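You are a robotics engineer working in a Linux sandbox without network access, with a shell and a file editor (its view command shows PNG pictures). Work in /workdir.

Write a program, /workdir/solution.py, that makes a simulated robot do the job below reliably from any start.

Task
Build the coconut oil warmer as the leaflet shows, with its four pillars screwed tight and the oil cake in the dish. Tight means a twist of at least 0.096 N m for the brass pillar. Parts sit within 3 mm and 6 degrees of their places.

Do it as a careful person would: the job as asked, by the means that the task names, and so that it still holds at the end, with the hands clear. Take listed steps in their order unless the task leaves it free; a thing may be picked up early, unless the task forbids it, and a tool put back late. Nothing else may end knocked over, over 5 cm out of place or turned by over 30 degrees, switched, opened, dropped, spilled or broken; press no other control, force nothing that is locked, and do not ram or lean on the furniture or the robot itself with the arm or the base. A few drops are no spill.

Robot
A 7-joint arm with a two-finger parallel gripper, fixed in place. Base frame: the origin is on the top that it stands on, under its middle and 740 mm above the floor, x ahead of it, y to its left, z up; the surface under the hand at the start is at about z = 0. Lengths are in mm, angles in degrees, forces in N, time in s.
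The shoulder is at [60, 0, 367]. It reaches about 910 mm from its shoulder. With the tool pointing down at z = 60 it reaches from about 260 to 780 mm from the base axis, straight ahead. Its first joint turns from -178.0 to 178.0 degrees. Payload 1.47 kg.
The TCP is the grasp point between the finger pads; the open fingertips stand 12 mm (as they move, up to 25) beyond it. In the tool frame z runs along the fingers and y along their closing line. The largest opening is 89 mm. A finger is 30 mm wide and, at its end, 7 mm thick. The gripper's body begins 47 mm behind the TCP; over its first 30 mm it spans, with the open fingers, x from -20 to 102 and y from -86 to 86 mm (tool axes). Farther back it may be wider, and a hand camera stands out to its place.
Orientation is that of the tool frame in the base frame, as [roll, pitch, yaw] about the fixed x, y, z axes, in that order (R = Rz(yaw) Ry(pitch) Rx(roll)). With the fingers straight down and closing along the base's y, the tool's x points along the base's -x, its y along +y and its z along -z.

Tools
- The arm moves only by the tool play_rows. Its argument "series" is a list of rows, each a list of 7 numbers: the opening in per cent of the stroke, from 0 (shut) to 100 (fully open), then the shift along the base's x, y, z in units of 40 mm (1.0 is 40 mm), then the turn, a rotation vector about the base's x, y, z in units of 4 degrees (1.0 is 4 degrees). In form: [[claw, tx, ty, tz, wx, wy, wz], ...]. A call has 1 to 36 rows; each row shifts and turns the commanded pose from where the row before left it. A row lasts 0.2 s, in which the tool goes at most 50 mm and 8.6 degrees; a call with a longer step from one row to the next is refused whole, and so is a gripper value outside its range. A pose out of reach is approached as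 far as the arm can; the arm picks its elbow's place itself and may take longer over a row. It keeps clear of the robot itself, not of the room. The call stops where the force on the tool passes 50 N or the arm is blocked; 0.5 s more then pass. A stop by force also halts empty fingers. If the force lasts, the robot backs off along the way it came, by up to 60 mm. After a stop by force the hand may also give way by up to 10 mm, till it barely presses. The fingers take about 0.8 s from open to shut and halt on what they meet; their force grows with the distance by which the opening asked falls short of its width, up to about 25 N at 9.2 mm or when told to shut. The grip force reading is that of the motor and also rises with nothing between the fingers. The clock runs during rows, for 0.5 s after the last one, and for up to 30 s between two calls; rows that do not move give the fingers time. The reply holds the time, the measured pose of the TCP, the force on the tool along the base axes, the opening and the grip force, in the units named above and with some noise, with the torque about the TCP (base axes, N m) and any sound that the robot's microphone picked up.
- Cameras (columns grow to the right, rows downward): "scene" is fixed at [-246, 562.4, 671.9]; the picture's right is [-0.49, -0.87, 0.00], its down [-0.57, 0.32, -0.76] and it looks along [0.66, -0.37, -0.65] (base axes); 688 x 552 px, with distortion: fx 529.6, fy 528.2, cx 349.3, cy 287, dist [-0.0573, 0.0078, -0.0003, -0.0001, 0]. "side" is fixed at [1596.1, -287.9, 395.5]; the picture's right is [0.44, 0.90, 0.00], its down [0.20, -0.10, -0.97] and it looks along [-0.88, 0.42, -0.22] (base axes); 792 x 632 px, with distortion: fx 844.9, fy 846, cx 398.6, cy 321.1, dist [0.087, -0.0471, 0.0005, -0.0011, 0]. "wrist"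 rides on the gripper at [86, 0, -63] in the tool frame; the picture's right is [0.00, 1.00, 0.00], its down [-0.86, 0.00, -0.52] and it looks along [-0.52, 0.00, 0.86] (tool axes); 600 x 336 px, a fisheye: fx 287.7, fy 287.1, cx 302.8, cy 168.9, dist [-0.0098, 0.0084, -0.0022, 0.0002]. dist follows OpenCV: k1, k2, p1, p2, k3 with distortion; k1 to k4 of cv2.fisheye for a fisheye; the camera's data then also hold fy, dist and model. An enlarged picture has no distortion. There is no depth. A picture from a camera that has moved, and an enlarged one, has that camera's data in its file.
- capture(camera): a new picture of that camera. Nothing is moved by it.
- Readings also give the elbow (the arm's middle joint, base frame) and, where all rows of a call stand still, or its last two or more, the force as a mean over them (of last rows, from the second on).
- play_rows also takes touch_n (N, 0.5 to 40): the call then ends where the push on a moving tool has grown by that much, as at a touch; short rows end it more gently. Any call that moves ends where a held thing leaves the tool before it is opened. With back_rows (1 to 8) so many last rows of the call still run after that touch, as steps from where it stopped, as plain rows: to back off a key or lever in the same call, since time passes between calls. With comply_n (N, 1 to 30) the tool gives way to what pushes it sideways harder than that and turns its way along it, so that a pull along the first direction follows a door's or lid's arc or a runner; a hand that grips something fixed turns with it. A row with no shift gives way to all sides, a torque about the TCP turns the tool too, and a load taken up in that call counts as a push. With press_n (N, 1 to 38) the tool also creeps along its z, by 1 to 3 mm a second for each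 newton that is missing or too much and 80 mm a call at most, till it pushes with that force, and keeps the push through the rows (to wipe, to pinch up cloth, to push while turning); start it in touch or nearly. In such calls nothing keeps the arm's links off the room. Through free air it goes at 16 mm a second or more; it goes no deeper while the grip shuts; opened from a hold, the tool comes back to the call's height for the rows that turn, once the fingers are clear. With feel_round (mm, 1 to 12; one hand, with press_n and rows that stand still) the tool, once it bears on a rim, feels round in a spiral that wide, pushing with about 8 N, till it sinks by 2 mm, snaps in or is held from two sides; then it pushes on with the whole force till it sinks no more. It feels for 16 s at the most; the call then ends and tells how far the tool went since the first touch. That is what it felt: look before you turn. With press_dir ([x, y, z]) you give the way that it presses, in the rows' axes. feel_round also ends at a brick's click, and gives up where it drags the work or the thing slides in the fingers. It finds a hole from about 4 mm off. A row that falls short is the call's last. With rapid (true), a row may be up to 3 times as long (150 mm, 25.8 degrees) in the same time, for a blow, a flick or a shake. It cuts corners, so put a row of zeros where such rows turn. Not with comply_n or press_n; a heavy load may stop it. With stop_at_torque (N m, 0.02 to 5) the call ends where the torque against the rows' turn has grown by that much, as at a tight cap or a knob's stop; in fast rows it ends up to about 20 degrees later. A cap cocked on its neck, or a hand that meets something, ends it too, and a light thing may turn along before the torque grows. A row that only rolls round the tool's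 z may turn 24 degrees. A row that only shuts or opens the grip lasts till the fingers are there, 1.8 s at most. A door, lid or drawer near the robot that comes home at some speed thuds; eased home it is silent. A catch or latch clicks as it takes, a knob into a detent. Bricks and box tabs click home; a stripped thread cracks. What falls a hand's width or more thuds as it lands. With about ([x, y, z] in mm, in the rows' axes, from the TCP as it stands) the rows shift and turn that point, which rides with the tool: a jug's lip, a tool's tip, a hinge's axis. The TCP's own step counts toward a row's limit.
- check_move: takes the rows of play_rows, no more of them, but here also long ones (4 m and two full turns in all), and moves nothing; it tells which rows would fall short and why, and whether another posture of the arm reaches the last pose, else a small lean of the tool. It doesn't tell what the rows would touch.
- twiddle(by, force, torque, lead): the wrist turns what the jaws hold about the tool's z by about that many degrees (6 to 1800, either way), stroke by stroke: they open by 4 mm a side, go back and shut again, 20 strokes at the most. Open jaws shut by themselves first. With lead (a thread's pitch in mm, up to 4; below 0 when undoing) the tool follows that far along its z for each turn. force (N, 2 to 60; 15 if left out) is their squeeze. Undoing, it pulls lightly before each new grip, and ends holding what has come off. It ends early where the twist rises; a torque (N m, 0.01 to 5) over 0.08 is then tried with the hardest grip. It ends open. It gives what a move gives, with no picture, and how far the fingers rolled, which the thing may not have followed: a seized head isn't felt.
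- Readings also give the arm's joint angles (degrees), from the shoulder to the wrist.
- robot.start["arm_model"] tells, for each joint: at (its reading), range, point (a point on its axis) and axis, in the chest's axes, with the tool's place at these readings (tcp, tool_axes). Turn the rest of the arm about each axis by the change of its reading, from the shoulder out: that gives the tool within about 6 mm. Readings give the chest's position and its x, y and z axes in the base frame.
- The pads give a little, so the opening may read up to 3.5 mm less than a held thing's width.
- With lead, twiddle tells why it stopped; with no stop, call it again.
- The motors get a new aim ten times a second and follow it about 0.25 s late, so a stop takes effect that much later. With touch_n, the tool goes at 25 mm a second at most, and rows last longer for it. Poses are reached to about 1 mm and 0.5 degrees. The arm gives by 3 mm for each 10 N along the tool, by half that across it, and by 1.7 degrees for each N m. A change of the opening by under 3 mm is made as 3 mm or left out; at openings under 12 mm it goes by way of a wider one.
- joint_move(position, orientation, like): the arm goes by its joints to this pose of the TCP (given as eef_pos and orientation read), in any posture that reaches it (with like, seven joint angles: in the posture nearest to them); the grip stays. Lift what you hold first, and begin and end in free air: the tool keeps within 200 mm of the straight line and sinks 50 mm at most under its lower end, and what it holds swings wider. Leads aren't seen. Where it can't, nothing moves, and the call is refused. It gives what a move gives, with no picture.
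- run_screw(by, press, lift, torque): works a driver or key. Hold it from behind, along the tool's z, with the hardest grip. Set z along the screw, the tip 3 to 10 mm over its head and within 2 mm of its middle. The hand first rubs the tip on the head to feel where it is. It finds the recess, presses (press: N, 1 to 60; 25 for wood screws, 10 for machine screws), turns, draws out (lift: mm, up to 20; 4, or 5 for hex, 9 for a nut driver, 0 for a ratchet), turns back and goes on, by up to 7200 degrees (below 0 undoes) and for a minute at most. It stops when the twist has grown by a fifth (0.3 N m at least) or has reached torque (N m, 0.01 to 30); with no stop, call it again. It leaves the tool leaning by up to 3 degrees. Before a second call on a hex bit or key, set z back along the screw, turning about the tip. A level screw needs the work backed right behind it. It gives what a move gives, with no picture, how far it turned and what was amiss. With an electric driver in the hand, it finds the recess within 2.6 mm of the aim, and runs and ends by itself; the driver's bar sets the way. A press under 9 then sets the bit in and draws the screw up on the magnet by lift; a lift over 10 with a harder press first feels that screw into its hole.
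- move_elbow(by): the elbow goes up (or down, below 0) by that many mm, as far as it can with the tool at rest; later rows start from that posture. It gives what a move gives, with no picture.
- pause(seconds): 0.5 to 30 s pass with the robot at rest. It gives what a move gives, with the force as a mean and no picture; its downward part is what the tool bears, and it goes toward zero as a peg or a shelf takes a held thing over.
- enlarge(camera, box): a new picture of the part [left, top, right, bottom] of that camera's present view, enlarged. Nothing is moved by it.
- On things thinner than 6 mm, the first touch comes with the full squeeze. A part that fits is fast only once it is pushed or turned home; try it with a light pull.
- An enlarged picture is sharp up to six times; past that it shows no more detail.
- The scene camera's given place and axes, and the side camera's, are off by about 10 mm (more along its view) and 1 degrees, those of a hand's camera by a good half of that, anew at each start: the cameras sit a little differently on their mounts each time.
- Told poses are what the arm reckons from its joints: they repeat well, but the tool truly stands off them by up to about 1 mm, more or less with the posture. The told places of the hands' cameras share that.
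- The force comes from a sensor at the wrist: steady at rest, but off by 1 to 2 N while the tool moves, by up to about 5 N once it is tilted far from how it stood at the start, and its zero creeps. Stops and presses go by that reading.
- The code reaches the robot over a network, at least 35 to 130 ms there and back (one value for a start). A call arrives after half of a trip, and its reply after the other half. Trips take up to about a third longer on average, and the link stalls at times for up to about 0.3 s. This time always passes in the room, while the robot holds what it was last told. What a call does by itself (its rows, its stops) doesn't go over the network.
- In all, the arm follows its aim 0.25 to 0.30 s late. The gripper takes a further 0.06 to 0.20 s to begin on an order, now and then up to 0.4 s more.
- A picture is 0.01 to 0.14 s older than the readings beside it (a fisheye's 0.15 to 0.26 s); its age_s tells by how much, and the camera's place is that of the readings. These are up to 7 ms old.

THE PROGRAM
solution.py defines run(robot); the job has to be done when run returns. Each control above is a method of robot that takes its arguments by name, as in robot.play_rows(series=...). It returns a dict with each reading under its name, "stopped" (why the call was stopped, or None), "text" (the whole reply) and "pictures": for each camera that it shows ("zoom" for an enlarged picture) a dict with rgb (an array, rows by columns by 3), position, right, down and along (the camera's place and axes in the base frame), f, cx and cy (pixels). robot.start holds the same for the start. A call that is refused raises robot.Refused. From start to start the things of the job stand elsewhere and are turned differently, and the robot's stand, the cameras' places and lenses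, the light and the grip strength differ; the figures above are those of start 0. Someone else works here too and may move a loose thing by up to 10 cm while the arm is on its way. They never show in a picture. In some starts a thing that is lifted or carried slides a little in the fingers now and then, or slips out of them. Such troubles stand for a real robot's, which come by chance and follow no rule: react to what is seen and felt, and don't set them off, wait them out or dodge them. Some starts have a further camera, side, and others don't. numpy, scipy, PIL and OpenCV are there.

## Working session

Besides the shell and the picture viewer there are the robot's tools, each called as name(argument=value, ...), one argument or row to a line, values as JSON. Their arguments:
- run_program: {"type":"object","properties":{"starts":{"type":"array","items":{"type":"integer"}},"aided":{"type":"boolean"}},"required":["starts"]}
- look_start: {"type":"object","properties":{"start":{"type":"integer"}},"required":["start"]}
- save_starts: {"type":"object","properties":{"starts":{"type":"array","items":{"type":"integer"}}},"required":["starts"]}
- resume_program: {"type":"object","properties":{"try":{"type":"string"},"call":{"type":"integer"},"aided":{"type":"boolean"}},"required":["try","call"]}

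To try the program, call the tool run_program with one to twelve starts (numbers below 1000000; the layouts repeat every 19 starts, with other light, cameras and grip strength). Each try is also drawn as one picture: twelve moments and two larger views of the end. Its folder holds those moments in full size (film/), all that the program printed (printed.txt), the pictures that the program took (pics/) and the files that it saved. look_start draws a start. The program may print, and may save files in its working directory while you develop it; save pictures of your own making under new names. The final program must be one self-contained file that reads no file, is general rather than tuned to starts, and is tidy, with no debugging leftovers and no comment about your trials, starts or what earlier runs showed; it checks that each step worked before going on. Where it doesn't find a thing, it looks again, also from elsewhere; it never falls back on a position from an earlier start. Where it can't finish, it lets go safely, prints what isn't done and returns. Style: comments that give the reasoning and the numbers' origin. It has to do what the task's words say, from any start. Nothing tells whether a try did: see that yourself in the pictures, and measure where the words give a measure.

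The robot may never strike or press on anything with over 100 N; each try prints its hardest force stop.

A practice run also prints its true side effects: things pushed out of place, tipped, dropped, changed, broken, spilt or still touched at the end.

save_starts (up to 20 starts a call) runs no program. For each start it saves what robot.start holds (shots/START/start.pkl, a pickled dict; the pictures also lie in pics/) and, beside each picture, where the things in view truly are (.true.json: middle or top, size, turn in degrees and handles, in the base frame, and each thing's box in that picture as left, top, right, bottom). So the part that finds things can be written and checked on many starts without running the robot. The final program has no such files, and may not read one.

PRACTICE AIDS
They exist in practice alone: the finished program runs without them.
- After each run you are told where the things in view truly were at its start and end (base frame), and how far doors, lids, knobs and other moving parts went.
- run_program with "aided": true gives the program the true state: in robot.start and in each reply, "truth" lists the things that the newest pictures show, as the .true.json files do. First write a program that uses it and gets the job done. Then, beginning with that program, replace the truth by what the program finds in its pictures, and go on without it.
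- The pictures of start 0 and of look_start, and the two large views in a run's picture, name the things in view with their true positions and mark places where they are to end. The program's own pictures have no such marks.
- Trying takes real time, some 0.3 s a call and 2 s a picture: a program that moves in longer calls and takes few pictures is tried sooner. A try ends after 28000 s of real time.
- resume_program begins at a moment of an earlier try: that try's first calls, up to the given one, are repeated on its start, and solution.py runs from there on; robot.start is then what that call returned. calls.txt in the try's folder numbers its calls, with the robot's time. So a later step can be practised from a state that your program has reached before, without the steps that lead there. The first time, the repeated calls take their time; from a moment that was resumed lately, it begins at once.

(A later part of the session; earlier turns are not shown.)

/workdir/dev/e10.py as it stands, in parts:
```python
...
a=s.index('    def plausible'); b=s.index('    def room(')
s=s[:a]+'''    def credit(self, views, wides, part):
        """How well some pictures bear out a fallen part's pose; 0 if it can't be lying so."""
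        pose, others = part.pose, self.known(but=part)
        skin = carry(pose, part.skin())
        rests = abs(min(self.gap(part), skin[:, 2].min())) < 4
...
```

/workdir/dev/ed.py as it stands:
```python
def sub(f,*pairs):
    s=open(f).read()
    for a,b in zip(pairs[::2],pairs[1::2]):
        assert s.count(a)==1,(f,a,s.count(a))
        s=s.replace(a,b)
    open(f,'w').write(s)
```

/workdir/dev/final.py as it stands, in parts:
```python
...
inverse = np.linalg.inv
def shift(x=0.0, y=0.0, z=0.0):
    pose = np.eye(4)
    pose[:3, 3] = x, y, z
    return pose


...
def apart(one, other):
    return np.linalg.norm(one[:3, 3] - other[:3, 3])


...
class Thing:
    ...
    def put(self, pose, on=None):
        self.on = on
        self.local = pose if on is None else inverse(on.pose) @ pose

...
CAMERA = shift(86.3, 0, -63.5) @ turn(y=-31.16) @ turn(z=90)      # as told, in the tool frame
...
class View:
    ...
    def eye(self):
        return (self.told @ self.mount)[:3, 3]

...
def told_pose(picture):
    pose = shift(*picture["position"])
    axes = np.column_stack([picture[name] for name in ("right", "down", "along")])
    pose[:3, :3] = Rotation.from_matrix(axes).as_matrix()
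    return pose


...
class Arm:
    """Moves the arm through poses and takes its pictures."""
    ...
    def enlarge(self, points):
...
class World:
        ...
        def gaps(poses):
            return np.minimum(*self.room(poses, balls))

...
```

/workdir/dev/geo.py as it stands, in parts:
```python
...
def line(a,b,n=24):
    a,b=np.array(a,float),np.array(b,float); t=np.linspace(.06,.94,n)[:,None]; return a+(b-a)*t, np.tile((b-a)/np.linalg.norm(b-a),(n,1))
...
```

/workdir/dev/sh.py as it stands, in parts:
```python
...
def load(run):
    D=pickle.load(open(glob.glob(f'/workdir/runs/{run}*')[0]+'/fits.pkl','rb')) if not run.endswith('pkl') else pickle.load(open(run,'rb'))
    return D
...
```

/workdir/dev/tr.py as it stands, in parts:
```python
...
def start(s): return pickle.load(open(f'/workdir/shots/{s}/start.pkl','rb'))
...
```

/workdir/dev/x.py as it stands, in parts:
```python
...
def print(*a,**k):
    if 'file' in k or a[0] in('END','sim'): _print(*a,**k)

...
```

```bash
cd /workdir; sed -n 290,400p solution.py; sed -n 470,490p solution.py; sed -n 815,965p solution.py
```

```text
            distances = np.min([solid.distance(local[near]) for solid in thing.solids], 0)
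            nearest[near] = np.minimum(nearest[near], distances)
    return nearest


# ------------------------------------------------------------------------------ the hand

OPEN = 88.8
CAMERA = shift(86.3, 0, -63.5) @ turn(y=-31.16) @ turn(z=90)      # as told, in the tool frame


def crank_angle(opening):
    """The fingers ride on 55 mm cranks, which stand straight at an opening of 17.9 mm."""
    return np.arcsin((opening / 2 - 8.94) / 55)


def fingertip(opening):
    """How far the fingertips stand beyond the TCP: 12 mm when open, 25 at the most."""
    return 55 * np.cos(crank_angle(opening)) - 30


def hand_balls(opening):
    """The hand as rows of x, y, z and radius in the tool frame, after its pictures."""
    def block(radius, *spans):
        axes = [np.linspace(a, b, int(np.ceil(abs(b - a) / max(5, radius))) + 1) for a, b in spans]
        return [(*centre, radius) for centre in product(*axes)]

    def rod(radius, start, end):
        count = int(np.linalg.norm(np.subtract(end, start)) / radius) + 2
        return [(*centre, radius) for centre in np.linspace(start, end, count)]

    face, tip = opening / 2, fingertip(opening)
    bend = crank_angle(opening) + np.radians(29.5)
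    knuckle = (0, 35 + 50 * np.sin(bend), -90.7 + 50 * np.cos(bend))
    half = (block(2, (-13, 13), (face + 2, face + 5), (tip - 8, tip - 2))
            + block(6.5, (-9, 9), (face + 6.5, face + 6.5), (tip - 40, tip - 15))
            + block(10, (-6, 6), (face + 11, face + 11), (tip - 46, tip - 46))
            + rod(10, (0, face + 11, tip - 46), knuckle) + rod(10, knuckle, (0, 35, -90.7))
            + block(10, (-11, 11), (8, 42), (-57, -57))
            + block(20, (-9, 9), (15, 31), (-90, -90)) + block(20, (-18, 18), (14, 28), (-130, -130))
            + block(8, (-51, -43), (5, 13), (-120, -89)))
    half = np.array(half)
    middle = rod(12, (78, 0, -73), (38, 0, -128)) + [(*CAMERA[:3, 3], 19), (93, 0, -74, 20)]
    return np.vstack([half, half * [1, -1, 1, 1], middle, rod(45, (0, 0, -170), (0, 0, -260))])


# ------------------------------------------------------------------------------ pictures

class View:
    """A wrist picture. `mount` is the correction to the camera's told pose, in its own axes."""

    def __init__(self, picture, mount, balls):
        self.picture, self.mount, self.balls = picture, mount, balls
        self.told = told_pose(picture)
        self.rgb = cv2.GaussianBlur(picture["rgb"].astype(np.float32), (0, 0), 0.9)
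        self.slopes = [cv2.Sobel(self.rgb, -1, *order, scale=1 / 8) for order in ((1, 0), (0, 1))]
        # An edge must stand well out of the grain, which most of a picture consists of.
        self.slope = np.sqrt((self.slopes[0] ** 2 + self.slopes[1] ** 2).sum(2))
        self.least_slope = max(2.0, 3 * float(np.median(self.slope)))
        self._edge_distances = self._colours = None

    @property
    def eye(self):
        return (self.told @ self.mount)[:3, 3]

    def project(self, points):
        return project(self.picture, self.told @ self.mount, points)

    def inside(self, pixels):
        return ((pixels > 3) & (pixels < np.array(self.rgb.shape[1::-1]) - 4)).all(-1)

    def scale(self, point):
        """Pixels per mm at a point."""
        return self.picture["f"] / max(carry(inverse(self.told), point)[2], 30)

    def hidden(self, points, things):
        """Which of the points lie in or behind one of the things, or behind the hand."""
        lengths = np.linalg.norm(self.eye - points, axis=1)
        rays = (self.eye - points) / lengths[:, None]
        steps = np.r_[np.arange(0.5, 20), np.arange(20, 100, 2.5), np.arange(100, 520, 5.0)]
        marks = points + np.minimum(steps[:, None], lengths)[..., None] * rays
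        offsets = self.balls[:, None, :3] - points
        along = (offsets * rays).sum(2)
        near = (offsets ** 2).sum(2) - along ** 2 < (self.balls[:, 3:] + 1) ** 2
        # Balls within 35 mm of the lens stand for the camera itself.
        behind_hand = (near & (along > 0) & (along < lengths - 35)).any(0)
        return behind_hand | (clearance(things, marks, 1.0) < -0.1).any(0)

    def outline(self, things, others):
        """Points and tangents of those edges of the things that are in sight."""
        pieces = [(carry(thing.pose, points), tangents @ thing.pose[:3, :3].T)
                  for thing in things for solid in thing.solids if solid.sharp
                  for points, tangents in solid.contour(carry(inverse(thing.pose), self.eye))]
        points, tangents = (np.vstack(part) for part in zip(*pieces))
        keep = self.inside(self.project(points))
        keep[keep] = ~self.hidden(points[keep], things + others)
        return points[keep], tangents[keep]

    def normals(self, points, tangents):
        run = self.project(points + 0.1 * tangents) - self.project(points)
        return run[:, ::-1] * [1, -1] / (np.linalg.norm(run, axis=1, keepdims=True) + 1e-9)

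    def on_edge(self, points):
        pixels = self.project(points[None]).astype(np.float32)
        return cv2.remap(self.slope, pixels, None, cv2.INTER_LINEAR)[0] > self.least_slope

    def edge_distances(self):
        """For eight directions, each pixel's distance from an edge with that normal."""
        if self._edge_distances is None:
            channel = (self.slopes[0] ** 2 + self.slopes[1] ** 2).argmax(2)[..., None]
            dx, dy = (np.take_along_axis(slope, channel, 2)[..., 0] for slope in self.slopes)
        share = 2 * self.colours()[colour].astype(np.float32) - 1
        return cv2.remap(share, self.project(points).astype(np.float32), None, cv2.INTER_LINEAR)

    def plan(self, colour, height):
        """A colour class laid out on MAP at a height."""
        return self.share(colour, MAP + [0, 0, height])


def told_pose(picture):
    pose = shift(*picture["position"])
    axes = np.column_stack([picture[name] for name in ("right", "down", "along")])
    pose[:3, :3] = Rotation.from_matrix(axes).as_matrix()
    return pose


def project(lens, camera, points):
    local = carry(inverse(camera), points)
    flat = local[..., :2] / np.maximum(local[..., 2:], 1e-3)
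    if lens.get("model") == "fisheye":
        radius = np.linalg.norm(flat, axis=-1, keepdims=True) + 1e-9
        angle = np.arctan(radius)
    """How far the hand's outer parts go between two polar poses: sideways, and in all."""
    change = end - start
    arc = np.radians(change[..., 1]) * (start[..., 0] + end[..., 0]) / 2
    sideways = np.hypot(change[..., 0], arc) + 1.7 * np.linalg.norm(change[..., 3:], axis=-1)
    return sideways, np.hypot(sideways, change[..., 2])


class Arm:
    """Moves the arm through poses and takes its pictures."""

    def __init__(self, robot):
        self.robot, self.hand = robot, Thing("hand")
        self.lens = robot.start["pictures"]["wrist"]
        # The TCP's readings stand off the camera's told places by a fixed mm or so.
        self.offset = (told_pose(self.lens) @ inverse(CAMERA))[:3, 3] - robot.start["eef_pos"]
        self._read(robot.start)
        self.aim, self.claw, self.mount = self.pose, 100.0, np.eye(4)

    @property
    def pose(self):
        return self.hand.pose

    @property
    def opening(self):
        return self.reading["width"]

    def _read(self, reading):
        self.reading, pose = reading, shift(*self.offset + reading["eef_pos"])
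        pose[:3, :3] = Rotation.from_euler("xyz", reading["orientation"], degrees=True).as_matrix()
        self.hand.put(pose)
        return reading

    def act(self, control, **arguments):
        """Runs a control that leaves the tool where it sees fit."""
        reply = self._read(getattr(self.robot, control)(**arguments))
        self.aim = self.pose
        return reply

    def _rows(self, poses):
        return [[self.claw, *((b[:3, 3] - a[:3, 3]) / 40).tolist(), *(turn_between(a, b) / 4).tolist()]
                for a, b in zip(poses, poses[1:])]

    def reaches(self, path):
        """The arm's own word on a path, which is thinned to the rows that one call takes."""
        series = self._rows([self.aim] + thin(path[::-1], 36)[::-1])
        return "every row is in reach" in self.robot.check_move(series=series)["text"]

    def follow(self, path, step=40.0, **guard):
        """Goes along a path, `step` mm a row and gently at its ends. Returns why it stopped, if so."""
        path = [self.aim] + path
        lengths = np.cumsum([0] + [1e-6 + max(np.linalg.norm(b[:3, 3] - a[:3, 3]) / step,
                                              np.linalg.norm(turn_between(a, b)) / 8)
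                                   for a, b in zip(path, path[1:])])
        paces = np.ones(int(lengths[-1]) + 1)
        if step > 10:
            paces = np.r_[0.3, 0.7, paces[1:], 0.6, 0.3, 0.1] if lengths[-1] > 0.2 else paces
        marks = np.interp(np.cumsum(paces) / paces.sum() * lengths[-1], lengths, range(len(path)))
        legs = np.minimum(marks.astype(int), len(path) - 2)
        rows = self._rows([self.aim] + [blend(path[i], path[i + 1], mark - i)
                                        for i, mark in zip(legs, marks)])
        for first in range(0, len(rows), 36):
            stopped = self.act("play_rows", series=rows[first:first + 36], **guard)["stopped"]
            if stopped:
                return stopped
        # The joints stick by some tenths of a mm, so only half of what is left is a lasting error.
        if apart(self.pose, path[-1]) < 2:
            self.aim = blend(path[-1], self.pose, 0.5)
        return None

    def go(self, path, step=40.0, **guard):
        """Like `follow`, but it has to arrive. After a press the arm's own aim is some mm off."""
        for way in (path, path[-1:], path[-1:]):
            stopped = self.follow(way, step, **guard)
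            if stopped:
                raise Trouble(f"a move was stopped: {stopped}")
            if apart(self.pose, path[-1]) < 2.5:
                return
        raise Trouble("the arm fell short of a pose")

    def elbow_aside(self):
        return abs((self.reading["elbow"] - SHOULDER) @ toward(polar(self.pose)[1] + 90))

    def cruise(self, path, step):
        """Goes along a path through free air, and keeps the elbow from drifting toward the wall.

        False if the elbow won't come back up, which means that a joint has flipped over.
        """
        def steady(pose):
            links = posture(pose)
            return links and abs(links[2]) > 20 and abs(links[3]) < 6

        # It drifts when the tool is swung, turned or tilted, as the joints share that among them.
        change = np.abs(polar(path[-1]) - polar(self.aim))
        pieces = max(change[1] / 40, 0 if all(map(steady, path)) else change[3:].sum() / 25)
        for piece in np.array_split(path, min(int(pieces) + 1, len(path))):
            self.go(list(piece), step)
            if self.elbow_aside() > 50:
                self.act("move_elbow", by=100)
                if self.elbow_aside() > 140:
                    return False
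        return True

    def settle(self, pose, points):
        """Goes to a pose nearby till these points of the tool frame are within 0.35 mm in plan."""
        for _ in range(4):
            self.go([pose])
            if np.abs(carry(self.pose, points) - carry(pose, points))[:, :2].max() < 0.35:
                break

    def grip(self, opening):
        """Opens the fingers so wide, or shuts them with all their force if told 0."""
        claw = float(np.clip(100 * opening / OPEN, 0, 100))
        if claw != self.claw:
            self.claw = claw
            self._read(self.robot.play_rows(series=[[claw, 0, 0, 0, 0, 0, 0]]))

    def rest(self):
        """Waits till a picture, which is up to 0.26 s old, shows the arm standing still."""
        self._read(self.robot.pause(seconds=0.5))

    def _view(self, picture):
        self.hand.put(told_pose(picture) @ inverse(CAMERA))
        balls = hand_balls(self.opening)
        balls[:, :3] = carry(self.pose, balls[:, :3])
        return View(picture, self.mount, balls)

    def wide_view(self):
        return self._view(self.robot.capture(camera="wrist")["pictures"]["wrist"])

    def close_up(self, thing, margin):
        """An enlarged picture of a thing's place and so many mm round it; None if out of view."""
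        ring = [(thing.radius + margin) * toward(angle) + [0, 0, z]
                for angle in range(0, 360, 30) for z in (-margin / 2, thing.height + margin / 2)]
        return self.enlarge(carry(thing.pose, np.array(ring)))

    def enlarge(self, points):
        pixels = project(self.lens, self.pose @ CAMERA @ self.mount, points)
        # Beyond 45 degrees from its axis an enlarged picture would be stretched out of use.
        low, high = np.clip([pixels.min(0), pixels.max(0)], [70, 0], [530, 336])
        if (high - low).min() < 15:
            return None
        reply = self.robot.enlarge(camera="wrist", box=[*low.tolist(), *high.tolist()])
        return self._view(reply["pictures"]["zoom"])


# ------------------------------------------------------------------------------ keeping clear

ROOM = 22.0             # kept round the hand on its way, for what the shapes leave out
OVER_LOOSE = 175.0      # a TCP this high clears the racked brush (133 mm) with the fingertips
```

```bash
cd /workdir; ls; cat dev/s80.py; cat dev/s83.py; ls -d */ | head -30; ls tries 2>/dev/null | tail -15
```

```text
dev
kin0.py
pics
runs
shots
solution.py
start0
v
exec(open('final.py').read())
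import json,glob
from PIL import Image
np.set_printoptions(precision=1,suppress=True,linewidth=170)
D='/workdir/runs/041_start80/pics/'
Z=sorted(int(f.split('/')[-1].split('_')[0]) for f in glob.glob(D+'*zoom.png')); print(Z[:40])
def view(n,mount):
    p=json.load(open(f'{D}{n:03d}_zoom.json')); p['rgb']=np.array(Image.open(f'{D}{n:03d}_zoom.png').convert('RGB')); H=told_pose(p)@inverse(CAMERA); b=hand_balls(30 if n>60 else OPEN); b[:,:3]=carry(H,b[:,:3]); return View(p,mount,b),H
W=World(Thing('hand')); sl=W['slate']; V=[view(n,np.eye(4))[0] for n in Z[1:6]]; sl.put(shift(432,81)@turn(z=-80))
for _ in range(2):
    flat=shift(*sl.pose[:2,3])@turn(z=heading(sl.pose[:,0])); S=[]
    for v in V:
        sl.put(flat); W.fit([v],sl,[24,24,0,0,0,4])
        if W.fit([v],sl,[3,3,14,2,2,1])>SURE: S.append((v,sl.pose))
    mount,miss=measure_mount(S,sl); print(len(S),miss)
    for v in V: v.mount=mount
p0=sl.pose
for n in Z:
    if 135<n<275:
        v,H=view(n,mount); sl.put(p0); s=W.fit([v],sl,[14,14,0,0,0,5],shift(*sl.middle())); print(n,round(s,2),sl.pose[:2,3],round(heading(sl.pose[:,0]),1),'hand',H[:3,3],polar(H)[3:])
exec(open('final.py').read())
import pickle,glob
np.set_printoptions(precision=2,suppress=True,linewidth=170)
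for d in sorted(glob.glob('/workdir/shots/*/start.pkl'),key=lambda f:int(f.split('/')[-2])):
    s=pickle.load(open(d,'rb')); L=s['pictures']['wrist']; H=told_pose(L)@inverse(CAMERA); P=shift(*s['eef_pos']); P[:3,:3]=Rotation.from_euler('xyz',s['orientation'],degrees=True).as_matrix()
    print(d.split('/')[-2],H[:3,3]-s['eef_pos'],turn_between(P,H),s['orientation'],(inverse(P)@told_pose(L))[:3,3])
dev/
pics/
runs/
shots/
start0/
v/
```

```bash
cd /workdir/runs; ls | tail -25; ls 042_start80; head -c 2500 042_start80/calls.txt; ls 042_start80/pics | head -20; cat 042_start80/pics/000_wrist.json; ls ../shots
```

```text
040_start56
040_start62
040_start71
040_start75
041_start80
041_start81
041_start82
041_start83
041_start84
041_start85
041_start86
041_start87
041_start88
041_start89
042_start80
042_start90
042_start91
042_start92
042_start93
042_start94
042_start95
042_start96
042_start97
042_start98
042_start99
calls.txt
film
film.png
pics
printed.txt
solution.py
1 2.2 s play_rows
2 7.1 s play_rows
3 8.1 s joint_move
4 8.2 s check_move
5 10.0 s play_rows
6 11.1 s pause
7 11.1 s capture
8 11.8 s enlarge
9 12.6 s check_move
10 15.0 s play_rows
11 16.1 s pause
12 16.2 s enlarge
13 16.3 s check_move
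14 18.6 s play_rows
15 19.6 s pause
16 19.7 s enlarge
17 19.8 s check_move
18 22.1 s play_rows
19 23.1 s pause
20 23.2 s enlarge
21 23.4 s check_move
22 27.8 s play_rows
23 28.9 s pause
24 28.9 s enlarge
25 29.1 s check_move
26 30.7 s play_rows
27 37.9 s play_rows
28 39.0 s pause
29 39.1 s enlarge
30 42.6 s check_move
31 46.3 s play_rows
32 47.3 s pause
33 47.4 s capture
34 47.8 s enlarge
35 48.4 s enlarge
36 49.0 s enlarge
37 49.3 s enlarge
38 49.5 s enlarge
39 49.8 s enlarge
40 50.1 s enlarge
41 50.3 s check_move
42 52.6 s play_rows
43 53.6 s pause
44 53.7 s capture
45 53.9 s enlarge
46 61.6 s check_move
47 62.1 s check_move
48 62.7 s check_move
49 64.7 s play_rows
50 66.7 s play_rows
51 68.8 s play_rows
52 70.8 s play_rows
53 72.8 s play_rows
54 74.8 s play_rows
55 76.9 s play_rows
56 79.1 s play_rows
57 80.2 s pause
58 80.3 s enlarge
59 80.6 s enlarge
60 81.7 s play_rows
61 85.7 s play_rows
62 86.5 s play_rows
63 87.4 s play_rows
64 88.2 s play_rows
65 89.0 s play_rows
66 90.2 s play_rows
67 91.4 s pause
68 93.6 s play_rows
69 94.7 s pause
70 94.8 s enlarge
71 95.0 s check_move
72 96.4 s check_move
73 98.2 s play_rows
74 100.5 s play_rows
75 102.7 s play_rows
76 104.9 s play_rows
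77 107.1 s play_rows
78 109.3 s play_rows
79 111.6 s play_rows
80 112.6 s pause
81 112.7 s enlarge
82 112.9 s enlarge
83 114.0 s play_rows
84 116.2 s play_rows
85 117.7 s play_rows
86 118.5 s play_rows
87 119.8 s play_rows
88 128.3 s play_rows
89 129.6 s play_rows
90 131.2 s play_rows
91 133.2 s play_rows
92 134.3 s pause
93 134.4 s enlarge
94 134.7 s enlarge
95 134.9 s check_move
96 135.0 s check_move
97 137.1 s play_rows
98 138.1 s pause
99 138.2 s enlarge
100 139.3 s play_rows
101 143.3 s play_rows
102 144.1 s play_rows
103 145.0 s play_rows
104 145.8 s play_rows
105 146.6 s play_rows
106 209.1 s twiddle
107 243.3 s twiddle
108 244.9 s play_rows
109 247.0 s play_rows
110 248.1 s pause
111 248.1 s enlarge
112 248.5 s enlarge
113 249.2 s check_move
114 249.5 s check_move
115 251.5 s play_rows
116 254.0 s play_rows
117 255.0 s pause
118 255.1 s enlarge
119 255.5 s enlarge
120 256.6 s play_rows
121 260.6 s play_rows
122 261.4 s play_rows
123 262.6 s play_rows
124 263.7 s pause
125 265.9 s play_rows
126 267.2 s pause
127 267.3 s enlarge
128 267.5000_scene.json
000_scene.png
000_side.json
000_side.png
000_wrist.json
000_wrist.png
008_wrist.json
008_wrist.png
009_zoom.json
009_zoom.png
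014_zoom.json
014_zoom.png
019_zoom.json
019_zoom.png
023_zoom.json
023_zoom.png
028_zoom.json
028_zoom.png
034_zoom.json
034_zoom.png
{"position": [188.7, 381.2, 304.8], "right": [0.0005, 1.0, 0.0005], "down": [0.8548, -0.0007, 0.5189], "along": [0.5189, 0.0001, -0.8548], "f": 287.7, "cx": 302.8, "cy": 168.9, "fy": 287.1, "dist": [-0.0098, 0.0084, -0.0022, 0.0002], "model": "fisheye", "age_s": 0.194}0
10
11
12
13
14
15
16
17
18
2
3
4
5
6
7
75
8
80
9
94
99
```

```bash
cd /workdir; cat > solution.py <<'EOF'
import numpy as np
from scipy.spatial.transform import Rotation
np.set_printoptions(precision=2, suppress=True, linewidth=170)
def show(tag, r, pic):
    R = Rotation.from_euler("xyz", r["orientation"], degrees=True).as_matrix()
    d = np.array(pic["position"]) - r["eef_pos"]
    A = np.column_stack([pic[n] for n in ("right", "down", "along")])
    print(tag, np.array(r["eef_pos"]), np.array(r["orientation"]), "tool", R.T @ d, "base off", d - R @ [86.3, 0, -63.5], "axes", (R.T @ A)[:, 2], (R.T @ A)[:, 0], flush=True)
def run(robot):
    show("start", robot.start, robot.start["pictures"]["wrist"])
    def look(tag):
        r = robot.pause(seconds=0.5)
        c = robot.capture(camera="wrist")
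        show(tag, r, c["pictures"]["wrist"])
        return c
    robot.play_rows(series=[[100, 0, 0, 0.6, 0, 0, 0]] * 3)
    c = look("up")
    print(list(c))
    robot.play_rows(series=[[100, 0, 0, 0, 0, 0, 2]] * 11)
    look("+88")
    robot.play_rows(series=[[100, 0, 0, 0, 0, 0, -2]] * 22)
    r = look("-88")
    p = np.array(robot.pause(seconds=0.5)["eef_pos"])
    d = (np.array([480, -60, 330]) - p) / 40 / 20
    robot.play_rows(series=[[100, *d.tolist(), 0, 0, 0]] * 20)
    look("mid")
    z = robot.enlarge(camera="wrist", box=[250, 120, 350, 220])
    print(list(z))
EOF
```

```text
(no output)
```

run_program(
  starts=[80,94],
)

```text
start 80: the program ran to its end; ended at 21 s after 14 calls; force stops 0; side effects: none; picture: runs/044_start80/film.png
truly, at the start (base frame, mm): slate base middle [432.0, 81.0, 23.0], turned -80.0 degrees; candle cup middle [405.0, 306.0, 7.0], turned -114.0 degrees; tealight middle [659.0, 28.0, 9.0], turned 88.0 degrees; glass chimney middle [750.0, 264.0, 28.0], turned -159.0 degrees; top plate middle [568.0, 313.0, 16.0], turned 13.0 degrees; teal dish middle [214.0, 327.0, 21.0], turned -124.0 degrees; coconut oil cake middle [87.0, 342.0, 9.0], turned -113.0 degrees; teal lid middle [646.0, 184.0, 15.0], turned -94.0 degrees; round brush middle [242.0, 203.0, 69.0], turned -7.0 degrees; oil dipper middle [297.0, 196.0, 63.0], turned -7.0 degrees; brass pillar middle [179.0, 154.0, 50.0], turned -7.0 degrees; brass pillar middle [235.0, 147.0, 50.0], turned -7.0 degrees; brass pillar middle [290.0, 140.0, 50.0], turned -7.0 degrees; brass pillar middle [186.0, 209.0, 50.0], turned -7.0 degrees; leaflet middle [486.0, 557.0, 133.0], turned -12.0 degrees; parts block middle [238.0, 175.0, 11.0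], turned -7.0 degrees
truly, at the end (base frame, mm): slate base middle [432.0, 81.0, 23.0], turned -80.0 degrees; candle cup middle [405.0, 306.0, 7.0], turned -114.0 degrees; tealight middle [659.0, 28.0, 9.0], turned 88.0 degrees; glass chimney middle [750.0, 264.0, 28.0], turned -159.0 degrees; top plate middle [568.0, 313.0, 16.0], turned 13.0 degrees; teal dish middle [214.0, 327.0, 21.0], turned -124.0 degrees; coconut oil cake middle [87.0, 342.0, 9.0], turned -113.0 degrees; teal lid middle [646.0, 184.0, 15.0], turned -94.0 degrees; round brush middle [242.0, 203.0, 69.0], turned -7.0 degrees; oil dipper middle [297.0, 196.0, 63.0], turned -7.0 degrees; brass pillar middle [179.0, 154.0, 50.0], turned -7.0 degrees; brass pillar middle [235.0, 147.0, 50.0], turned -7.0 degrees; brass pillar middle [290.0, 140.0, 50.0], turned -7.0 degrees; brass pillar middle [186.0, 209.0, 50.0], turned -7.0 degrees
start [277.6 381.1 242.7] [-180.     0.1 -180. ] tool [ 88.79   0.1  -62.26] base off [-2.49  0.1  -1.25] axes [-0.52  0.    0.86] [-0.  1. -0.]
up [277.4 381.2 314.9] [-180.     0.1 -180. ] tool [ 88.69  -0.1  -62.55] base off [-2.39 -0.1  -0.95] axes [-0.52  0.    0.86] [-0.  1. -0.]
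['stopped', 'text', 'taken', 'pictures']
+88 [277.4 381.4 314.9] [180.    0.1 -92. ] tool [ 87.96   0.53 -62.45] base off [-0.58 -1.64 -1.05] axes [-0.52 -0.    0.86] [-0.  1.  0.]
-88 [277.2 381.4 314.7] [-179.9    0.2   92.1] tool [ 88.26  -0.57 -62.21] base off [-0.64  1.93 -1.3 ] axes [-0.52 -0.    0.86] [-0.  1. -0.]
mid [479.4 -60.7 330.4] [-179.9    0.2   92. ] tool [ 87.96  -0.93 -62.61] base off [-0.99  1.63 -0.9 ] axes [-0.52 -0.    0.86] [-0.  1. -0.]
['stopped', 'text', '5.85 times; it has an f, cx and cy of its own', 'pictures']

start 94: the program ran to its end; ended at 19 s after 14 calls; force stops 0; side effects: none; picture: runs/044_start94/film.png
truly, at the start (base frame, mm): slate base middle [465.0, 282.0, 23.0], turned 179.0 degrees; candle cup middle [457.0, 151.0, 7.0], turned 157.0 degrees; tealight middle [276.0, 372.0, 9.0], turned 139.0 degrees; glass chimney middle [442.0, 486.0, 28.0], turned -155.0 degrees; top plate middle [215.0, 239.0, 16.0], turned 179.0 degrees; teal dish middle [722.0, 501.0, 21.0], turned -78.0 degrees; coconut oil cake middle [679.0, 5.0, 9.0], turned -31.0 degrees; teal lid middle [330.0, 478.0, 15.0], turned 140.0 degrees; round brush middle [699.0, 258.0, 69.0], turned -163.0 degrees; oil dipper middle [646.0, 241.0, 63.0], turned -163.0 degrees; brass pillar middle [736.0, 327.0, 50.0], turned -163.0 degrees; brass pillar middle [683.0, 311.0, 50.0], turned -163.0 degrees; brass pillar middle [629.0, 295.0, 50.0], turned -163.0 degrees; brass pillar middle [753.0, 274.0, 50.0], turned -163.0 degrees; plate rest middle [215.0, 239.0, 6.0], turned 179.0 degrees; leaflet middle [405.0, -25.0, 133.0], turned 178.0 degrees
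truly, at the end (base frame, mm): slate base middle [465.0, 282.0, 23.0], turned 179.0 degrees; candle cup middle [457.0, 151.0, 7.0], turned 157.0 degrees; tealight middle [276.0, 372.0, 9.0], turned 139.0 degrees; glass chimney middle [442.0, 486.0, 28.0], turned -155.0 degrees; top plate middle [215.0, 239.0, 16.0], turned 179.0 degrees; teal dish middle [722.0, 501.0, 21.0], turned -78.0 degrees; coconut oil cake middle [679.0, 5.0, 9.0], turned -31.0 degrees; teal lid middle [330.0, 478.0, 15.0], turned 140.0 degrees; round brush middle [699.0, 258.0, 69.0], turned -163.0 degrees; oil dipper middle [646.0, 241.0, 63.0], turned -163.0 degrees; brass pillar middle [736.0, 327.0, 50.0], turned -163.0 degrees; brass pillar middle [683.0, 311.0, 50.0], turned -163.0 degrees; brass pillar middle [629.0, 295.0, 50.0], turned -163.0 degrees; brass pillar middle [753.0, 274.0, 50.0], turned -163.0 degrees; leaflet middle [405.0, -25.0, 133.0], turned 178.0 degrees; plate rest middle [215.0, 239.0, 6.0], turned 179.0 degrees
start [355.  295.5 264.9] [-180.    -0.1  180. ] tool [ 85.81   0.6  -63.35] base off [ 0.49  0.6  -0.15] axes [-0.52 -0.    0.86] [-0.  1.  0.]
up [355.  295.3 337.1] [-179.9   -0.1  180. ] tool [ 85.81   0.69 -63.15] base off [ 0.49  0.69 -0.35] axes [-0.52 -0.    0.86] [-0.  1.  0.]
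['stopped', 'text', 'taken', 'pictures']
+88 [355.1 295.3 337. ] [-179.9   -0.1  -92. ] tool [ 85.55  -0.39 -63.45] base off [ 0.42  0.73 -0.05] axes [-0.52  0.    0.86] [-0.  1. -0.]
-88 [355.1 295.1 336.6] [-179.8    0.2   92. ] tool [ 86.7    0.61 -63.41] base off [ 0.6   0.42 -0.1 ] axes [-0.52  0.    0.86] [-0.  1. -0.]
mid [389.1 197.  338.1] [179.7  -0.1  92.7] tool [ 86.9    0.52 -63.35] base off [ 0.49  0.62 -0.15] axes [-0.52  0.    0.86] [-0.  1. -0.]
['stopped', 'text', '5.85 times; it has an f, cx and cy of its own', 'pictures']
```

```bash
cd /workdir; cp dev/final_042.py solution.py; cat runs/043_start*/printed.txt
```

```text
cat: 'runs/043_start*/printed.txt': No such file or directory
```

```bash
cd /workdir/dev; cp p3.py p3_042.py; python3 - <<'EOF'
from ed import sub
sub('p3.py',
'''        # The TCP's readings stand off the camera's told places by a fixed mm or so.
        self.offset = (told_pose(self.lens) @ inverse(CAMERA))[:3, 3] - robot.start["eef_pos"]
        self._read(robot.start)
''',
'''        # Weights for `_align` to begin with: the readings' noise, 0.1 mm, over each unknown's spread.
        self.gaps = [np.column_stack([np.diag(0.1 / np.array([0.5, 0.5, 0.5, 1, 1, 0.2])), np.zeros(6)])]
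        self._align(self.lens, robot.start)
        self._read(robot.start)
''',
'''    def _read(self, reading):
''',
'''    def _align(self, picture, reading):
        """Brings the TCP's readings and the camera's told places into line.

        The gap between them has a part that turns with the tool, as the camera's seat differs from
        robot to robot, and a fixed part. Pictures at several headings tell the two apart.
        """
        tool = told_pose(picture) @ inverse(CAMERA)
        self.gaps.append(np.column_stack([tool[:3, :3], np.eye(3), tool[:3, 3] - reading["eef_pos"]]))
        rows = np.vstack(self.gaps)
        seat, self.offset = np.split(np.linalg.lstsq(rows[:, :6], rows[:, 6], rcond=None)[0], 2)
        self.camera = shift(*seat) @ CAMERA

    def _read(self, reading):
''',
'''        self.hand.put(told_pose(picture) @ inverse(CAMERA))
''',
'''        self._align(picture, self.reading)
        self.hand.put(told_pose(picture) @ inverse(self.camera))
''',
'''self.pose @ CAMERA @ self.mount''','''self.pose @ self.camera @ self.mount''')
EOF
cat mk.sh; sh mk.sh final; diff final_042.py final.py; awk 'length>105' final.py | head; grep -n "close_up\|wide_view\|\.enlarge(\|\.rest()" final.py
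```

```text
cd /workdir/dev; cat p1.py p2.py p3.py p4.py p5.py > final.py; if [ "$1" = final ]; then cp final.py ../solution.py; else cat final.py tail.py $1 > ../solution.py; fi; python3 -c "exec(open('final.py').read())"
828,829c828,830
<         # The TCP's readings stand off the camera's told places by a fixed mm or so.
<         self.offset = (told_pose(self.lens) @ inverse(CAMERA))[:3, 3] - robot.start["eef_pos"]
---
>         # Weights for `_align` to begin with: the readings' noise, 0.1 mm, over each unknown's spread.
>         self.gaps = [np.column_stack([np.diag(0.1 / np.array([0.5, 0.5, 0.5, 1, 1, 0.2])), np.zeros(6)])]
>         self._align(self.lens, robot.start)
840a842,853
>     def _align(self, picture, reading):
>         """Brings the TCP's readings and the camera's told places into line.
> 
>         The gap between them has a part that turns with the tool, as the camera's seat differs from
>         robot to robot, and a fixed part. Pictures at several headings tell the two apart.
>         """
>         tool = told_pose(picture) @ inverse(CAMERA)
>         self.gaps.append(np.column_stack([tool[:3, :3], np.eye(3), tool[:3, 3] - reading["eef_pos"]]))
>         rows = np.vstack(self.gaps)
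>         seat, self.offset = np.split(np.linalg.lstsq(rows[:, :6], rows[:, 6], rcond=None)[0], 2)
>         self.camera = shift(*seat) @ CAMERA
> 
936c949,950
<         self.hand.put(told_pose(picture) @ inverse(CAMERA))
---
>         self._align(picture, self.reading)
>         self.hand.put(told_pose(picture) @ inverse(self.camera))
951c965
<         pixels = project(self.lens, self.pose @ CAMERA @ self.mount, points)
---
>         pixels = project(self.lens, self.pose @ self.camera @ self.mount, points)
955:    def wide_view(self):
958:    def close_up(self, thing, margin):
962:        return self.enlarge(carry(thing.pose, np.array(ring)))
970:        reply = self.robot.enlarge(camera="wrist", box=[*low.tolist(), *high.tolist()])
1175:                arm.rest()
1214:        view, before = self.arm.close_up(thing, margin + 4 + sway), thing.local
1225:        view, trials = self.arm.close_up(Thing(kind, pose), 20), []
1250:                around = self.arm.close_up(model, 110)
1264:            view = self.try_travel(lookout) and self.arm.enlarge(
1270:                wides.append(self.arm.wide_view())
1316:            view = self.arm.wide_view()
1362:            views.append(arm.close_up(slate, 10))
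1385:            views.append(self.arm.wide_view())
1644:        arm.rest()
1653:        arm.rest()
1664:        view, before = self.arm.close_up(part, 10), part.local
1723:        self.arm.rest()
```

```bash
cd /workdir/dev; cat > s84.py <<'EOF'
exec(open('final.py').read())
import json,glob
np.set_printoptions(precision=2,suppress=True,linewidth=170)
class R: pass
rng=np.random.default_rng(0)
for run,seat,off in (('042_start80',[1.9,0,1.1],[-.6,.1,0]),('042_start94',[0,0,0],[.5,.6,-.15]),('042_start90',[0,0,0],[-.9,.6,.1]),('042_start97',[1.9,0,1.1],[.9,.6,.1])):
    F=sorted([f for f in glob.glob(f'/workdir/runs/{run}/pics/*.json') if 'wrist' in f or 'zoom' in f],key=lambda f:int(f.split('/')[-1].split('_')[0]))
    def rd(p):
        T=told_pose(p)@inverse(CAMERA)@shift(*-np.array(seat,float))
        return dict(eef_pos=(T[:3,3]-off+rng.normal(0,.1,3)).tolist(),orientation=Rotation.from_matrix(T[:3,:3]).as_euler('xyz',degrees=True).tolist(),width=88.8)
    P=[json.load(open(f)) for f in F]; r=R(); r.start=dict(rd(P[0]),pictures=dict(wrist=P[0])); a=Arm(r); print(run,len(P))
    for i,p in enumerate(P[1:],1):
        a._align(p,rd(p))
        if i in (1,2,3,4,5,7,16,30,len(P)-1): print(i,F[i].split('/')[-1],a.camera[:3,3]-CAMERA[:3,3]-seat,a.offset-off,np.array(rd(p)['orientation']))
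EOF
python3 s84.py; python3 s83.py
```

```text
042_start80 172
1 008_wrist.json [-0.02 -0.02 -0.1 ] [ 0.    0.05 -0.13] [179.62 -12.18  46.12]
2 009_zoom.json [ 0.02 -0.01 -0.1 ] [ 0.05  0.04 -0.13] [179.62 -12.18  46.12]
3 014_zoom.json [ 0.02 -0.01 -0.12] [ 0.05  0.04 -0.13] [-179.83   -0.09   24.02]
4 019_zoom.json [-0.02  0.01 -0.06] [ 0.02  0.06 -0.08] [-179.87   -0.11    0.93]
5 023_zoom.json [-0.    0.01 -0.08] [ 0.03  0.06 -0.09] [179.73   0.08  12.38]
7 034_zoom.json [ 0.01  0.01 -0.06] [ 0.02  0.04 -0.09] [-179.89   -0.03  127.04]
16 051_wrist.json [ 0.    0.01 -0.22] [ 0.02  0.03 -0.26] [179.74 -30.99  46.36]
30 150_zoom.json [-0.01 -0.02 -0.12] [ 0.04  0.   -0.15] [-179.7   -10.66 -119.86]
171 989_zoom.json [ 0.01  0.01 -0.09] [ 0.    0.   -0.08] [179.8  -23.08   1.29]
042_start94 130
1 008_wrist.json [ 0.   -0.02  0.12] [-0.02 -0.06  0.13] [179.74 -12.26  42.1 ]
2 009_zoom.json [ 0.   -0.02  0.09] [-0.02 -0.06  0.14] [179.74 -12.26  42.1 ]
3 014_zoom.json [-0.   -0.04  0.08] [-0.03 -0.04  0.14] [179.91  -0.42  43.26]
4 019_zoom.json [ 0.01 -0.03  0.1 ] [-0.02 -0.06  0.12] [179.73   0.09  25.12]
5 023_zoom.json [ 0.01 -0.04  0.12] [-0.03 -0.05  0.12] [179.93  -0.21  34.26]
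7 034_zoom.json [-0.03 -0.04  0.12] [ 0.   -0.04  0.13] [-179.93    0.16  149.18]
16 051_zoom.json [ 0.   -0.04 -0.01] [ 0.03 -0.02  0.02] [179.88 -31.07  41.9 ]
30 130_zoom.json [-0.03 -0.05  0.11] [ 0.04 -0.03  0.11] [-179.91    0.21   66.32]
129 698_zoom.json [-0.   -0.01  0.06] [ 0.02 -0.01  0.06] [179.84 -22.7   37.32]
042_start90 123
1 008_wrist.json [-0.07 -0.1  -0.05] [ 0.18  0.13 -0.09] [-180.   -12.1   44.5]
2 009_zoom.json [-0.07 -0.07 -0.09] [ 0.18  0.1  -0.09] [-180.   -12.1   44.5]
3 014_zoom.json [-0.08 -0.06 -0.05] [ 0.16  0.08 -0.05] [-179.98   -0.16   39.54]
4 019_zoom.json [-0.07 -0.09 -0.1 ] [ 0.19  0.1  -0.09] [-179.98    0.03   17.49]
5 023_zoom.json [-0.08 -0.07 -0.07] [ 0.18  0.08 -0.06] [179.66   0.39  28.63]
7 034_zoom.json [-0.05 -0.05 -0.02] [ 0.12  0.06 -0.03] [-179.89    0.08  143.05]
16 051_wrist.json [-0.06 -0.04 -0.06] [ 0.12  0.04 -0.07] [-179.78  -30.81   44.45]
30 132_zoom.json [-0.07 -0.01 -0.02] [ 0.12  0.04 -0.05] [179.86  -0.1   52.96]
122 646_zoom.json [-0.03  0.    0.03] [ 0.04 -0.    0.02] [-179.99  -26.45   19.61]
042_start97 125
1 008_wrist.json [-0.15 -0.07 -0.26] [ 0.11 -0.08 -0.2 ] [179.96 -12.41  33.94]
2 009_zoom.json [-0.12 -0.08 -0.22] [ 0.15 -0.07 -0.2 ] [179.96 -12.41  33.94]
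3 014_zoom.json [-0.12 -0.07 -0.22] [ 0.15 -0.08 -0.2 ] [-179.86   -0.21   46.6 ]
4 019_zoom.json [-0.13 -0.08 -0.22] [ 0.15 -0.07 -0.19] [-179.84   -0.12   27.33]
5 023_zoom.json [-0.14 -0.09 -0.2 ] [ 0.13 -0.06 -0.18] [180.     0.04  37.2 ]
7 034_zoom.json [-0.05 -0.01 -0.18] [ 0.   -0.05 -0.17] [179.9    0.26 152.1 ]
16 051_wrist.json [-0.04 -0.01 -0.  ] [ 0.02 -0.04 -0.  ] [179.87 -31.35  34.23]
30 117_zoom.json [-0.04 -0.02  0.04] [ 0.02 -0.03  0.05] [-179.69   -0.14   40.19]
124 631_zoom.json [ 0.01 -0.02 -0.04] [ 0.   -0.02 -0.02] [-179.9   -29.01   45.45]
0 [-0.78  0.41 -0.17] [-0.03 -0.02 -0.04] [-180.0, 0.0, -180.0] [ 87.1   0.5 -63.3]
2 [-0.48  0.79 -0.17] [ 0.03 -0.02  0.11] [180.0, 0.0, 180.0] [ 86.8   0.6 -63.3]
3 [-0.75 -0.19  0.04] [0.05 0.04 0.03] [179.9, 0.0, -180.0] [ 87.    -0.29 -63.6 ]
4 [ 0.73 -0.6   0.24] [ 0.04 -0.02  0.  ] [180.0, 0.0, 179.9] [ 85.6   -0.65 -63.7 ]
5 [-0.87 -0.37 -0.  ] [-0.01  0.07 -0.04] [-180.0, 0.0, 180.0] [ 87.1  -0.3 -63.6]
6 [0.01 1.03 0.21] [ 0.07  0.09 -0.03] [180.0, 0.1, -180.0] [ 86.19   1.   -63.85]
7 [-0.32 -0.84  0.08] [-0.1   0.02 -0.02] [-180.0, 0.0, -180.0] [ 86.6  -0.7 -63.6]
8 [ 0.68 -1.03  0.01] [-0.    0.03 -0.09] [-180.0, 0.1, -179.8] [ 85.59  -0.9  -63.55]
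9 [ 0.41 -0.79 -0.12] [ 0.03 -0.02 -0.04] [-179.9, -0.1, -179.9] [ 85.91  -0.76 -63.35]
10 [-0.12  0.84 -0.09] [ 0.06  0.03 -0.01] [180.0, 0.1, 179.8] [ 86.39   0.8  -63.45]
11 [-0.35  0.77  0.07] [-0.06 -0.05  0.03] [-180.0, 0.0, -180.0] [ 86.7   0.8 -63.5]
12 [ 0.95  0.17 -0.27] [-0.    0.05  0.05] [180.0, 0.0, 180.0] [ 85.3   0.1 -63.3]
13 [-0.3   0.69 -0.1 ] [ 0.03  0.   -0.03] [180.0, 0.0, 180.0] [ 86.6   0.7 -63.4]
14 [ 0.5  -0.59 -0.01] [-0.07  0.   -0.01] [180.0, 0.0, -180.0] [ 85.8  -0.5 -63.5]
15 [ 0.29  0.83 -0.02] [-0.01  0.01  0.06] [-180.0, 0.0, -179.9] [ 86.     0.75 -63.5 ]
16 [-0.47 -0.66  0.14] [-0.03 -0.03  0.02] [-180.0, 0.0, 179.9] [ 86.8   -0.65 -63.6 ]
17 [ 0.87 -0.78  0.2 ] [-0.04 -0.06  0.01] [180.0, 0.0, -179.9] [ 85.5   -0.75 -63.6 ]
18 [-0.15 -0.61  0.03] [-0.02 -0.05 -0.03] [-180.0, -0.1, -179.9] [ 86.51  -0.55 -63.45]
75 [ 0.25 -0.43  0.24] [ 0.03  0.04 -0.04] [180.0, 0.0, -180.0] [ 86.   -0.4 -63.8]
80 [-2.49  0.08 -1.25] [ 0.03  0.   -0.03] [-180.0, 0.1, -180.0] [ 88.79   0.1  -62.26]
94 [ 0.52  0.42 -0.11] [-0.14 -0.03 -0.01] [-180.0, -0.1, 180.0] [ 85.81   0.6  -63.35]
99 [ 0.41 -0.59 -0.08] [ 0.   -0.01  0.04] [-180.0, 0.0, 179.9] [ 85.9   -0.65 -63.4 ]
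```

```bash
cd /workdir/dev; python3 - <<'EOF'
from ed import sub
sub('p3.py',
'''        self.gaps = [np.column_stack([np.diag(0.1 / np.array([0.5, 0.5, 0.5, 1, 1, 0.2])), np.zeros(6)])]
''','''        self.gaps = [np.diag(0.1 / np.array([0.5, 0.5, 0.5, 1, 1, 0.2])) @ np.eye(6, 7)]
''')
EOF
sh mk.sh final; cp final.py final_045.py; cmp final_045.py ../solution.py && echo same; python3 s84.py | head -4
```

```text
same
042_start80 172
1 008_wrist.json [-0.02 -0.02 -0.1 ] [ 0.    0.05 -0.13] [179.62 -12.18  46.12]
2 009_zoom.json [ 0.02 -0.01 -0.1 ] [ 0.05  0.04 -0.13] [179.62 -12.18  46.12]
3 014_zoom.json [ 0.02 -0.01 -0.12] [ 0.05  0.04 -0.13] [-179.83   -0.09   24.02]
```

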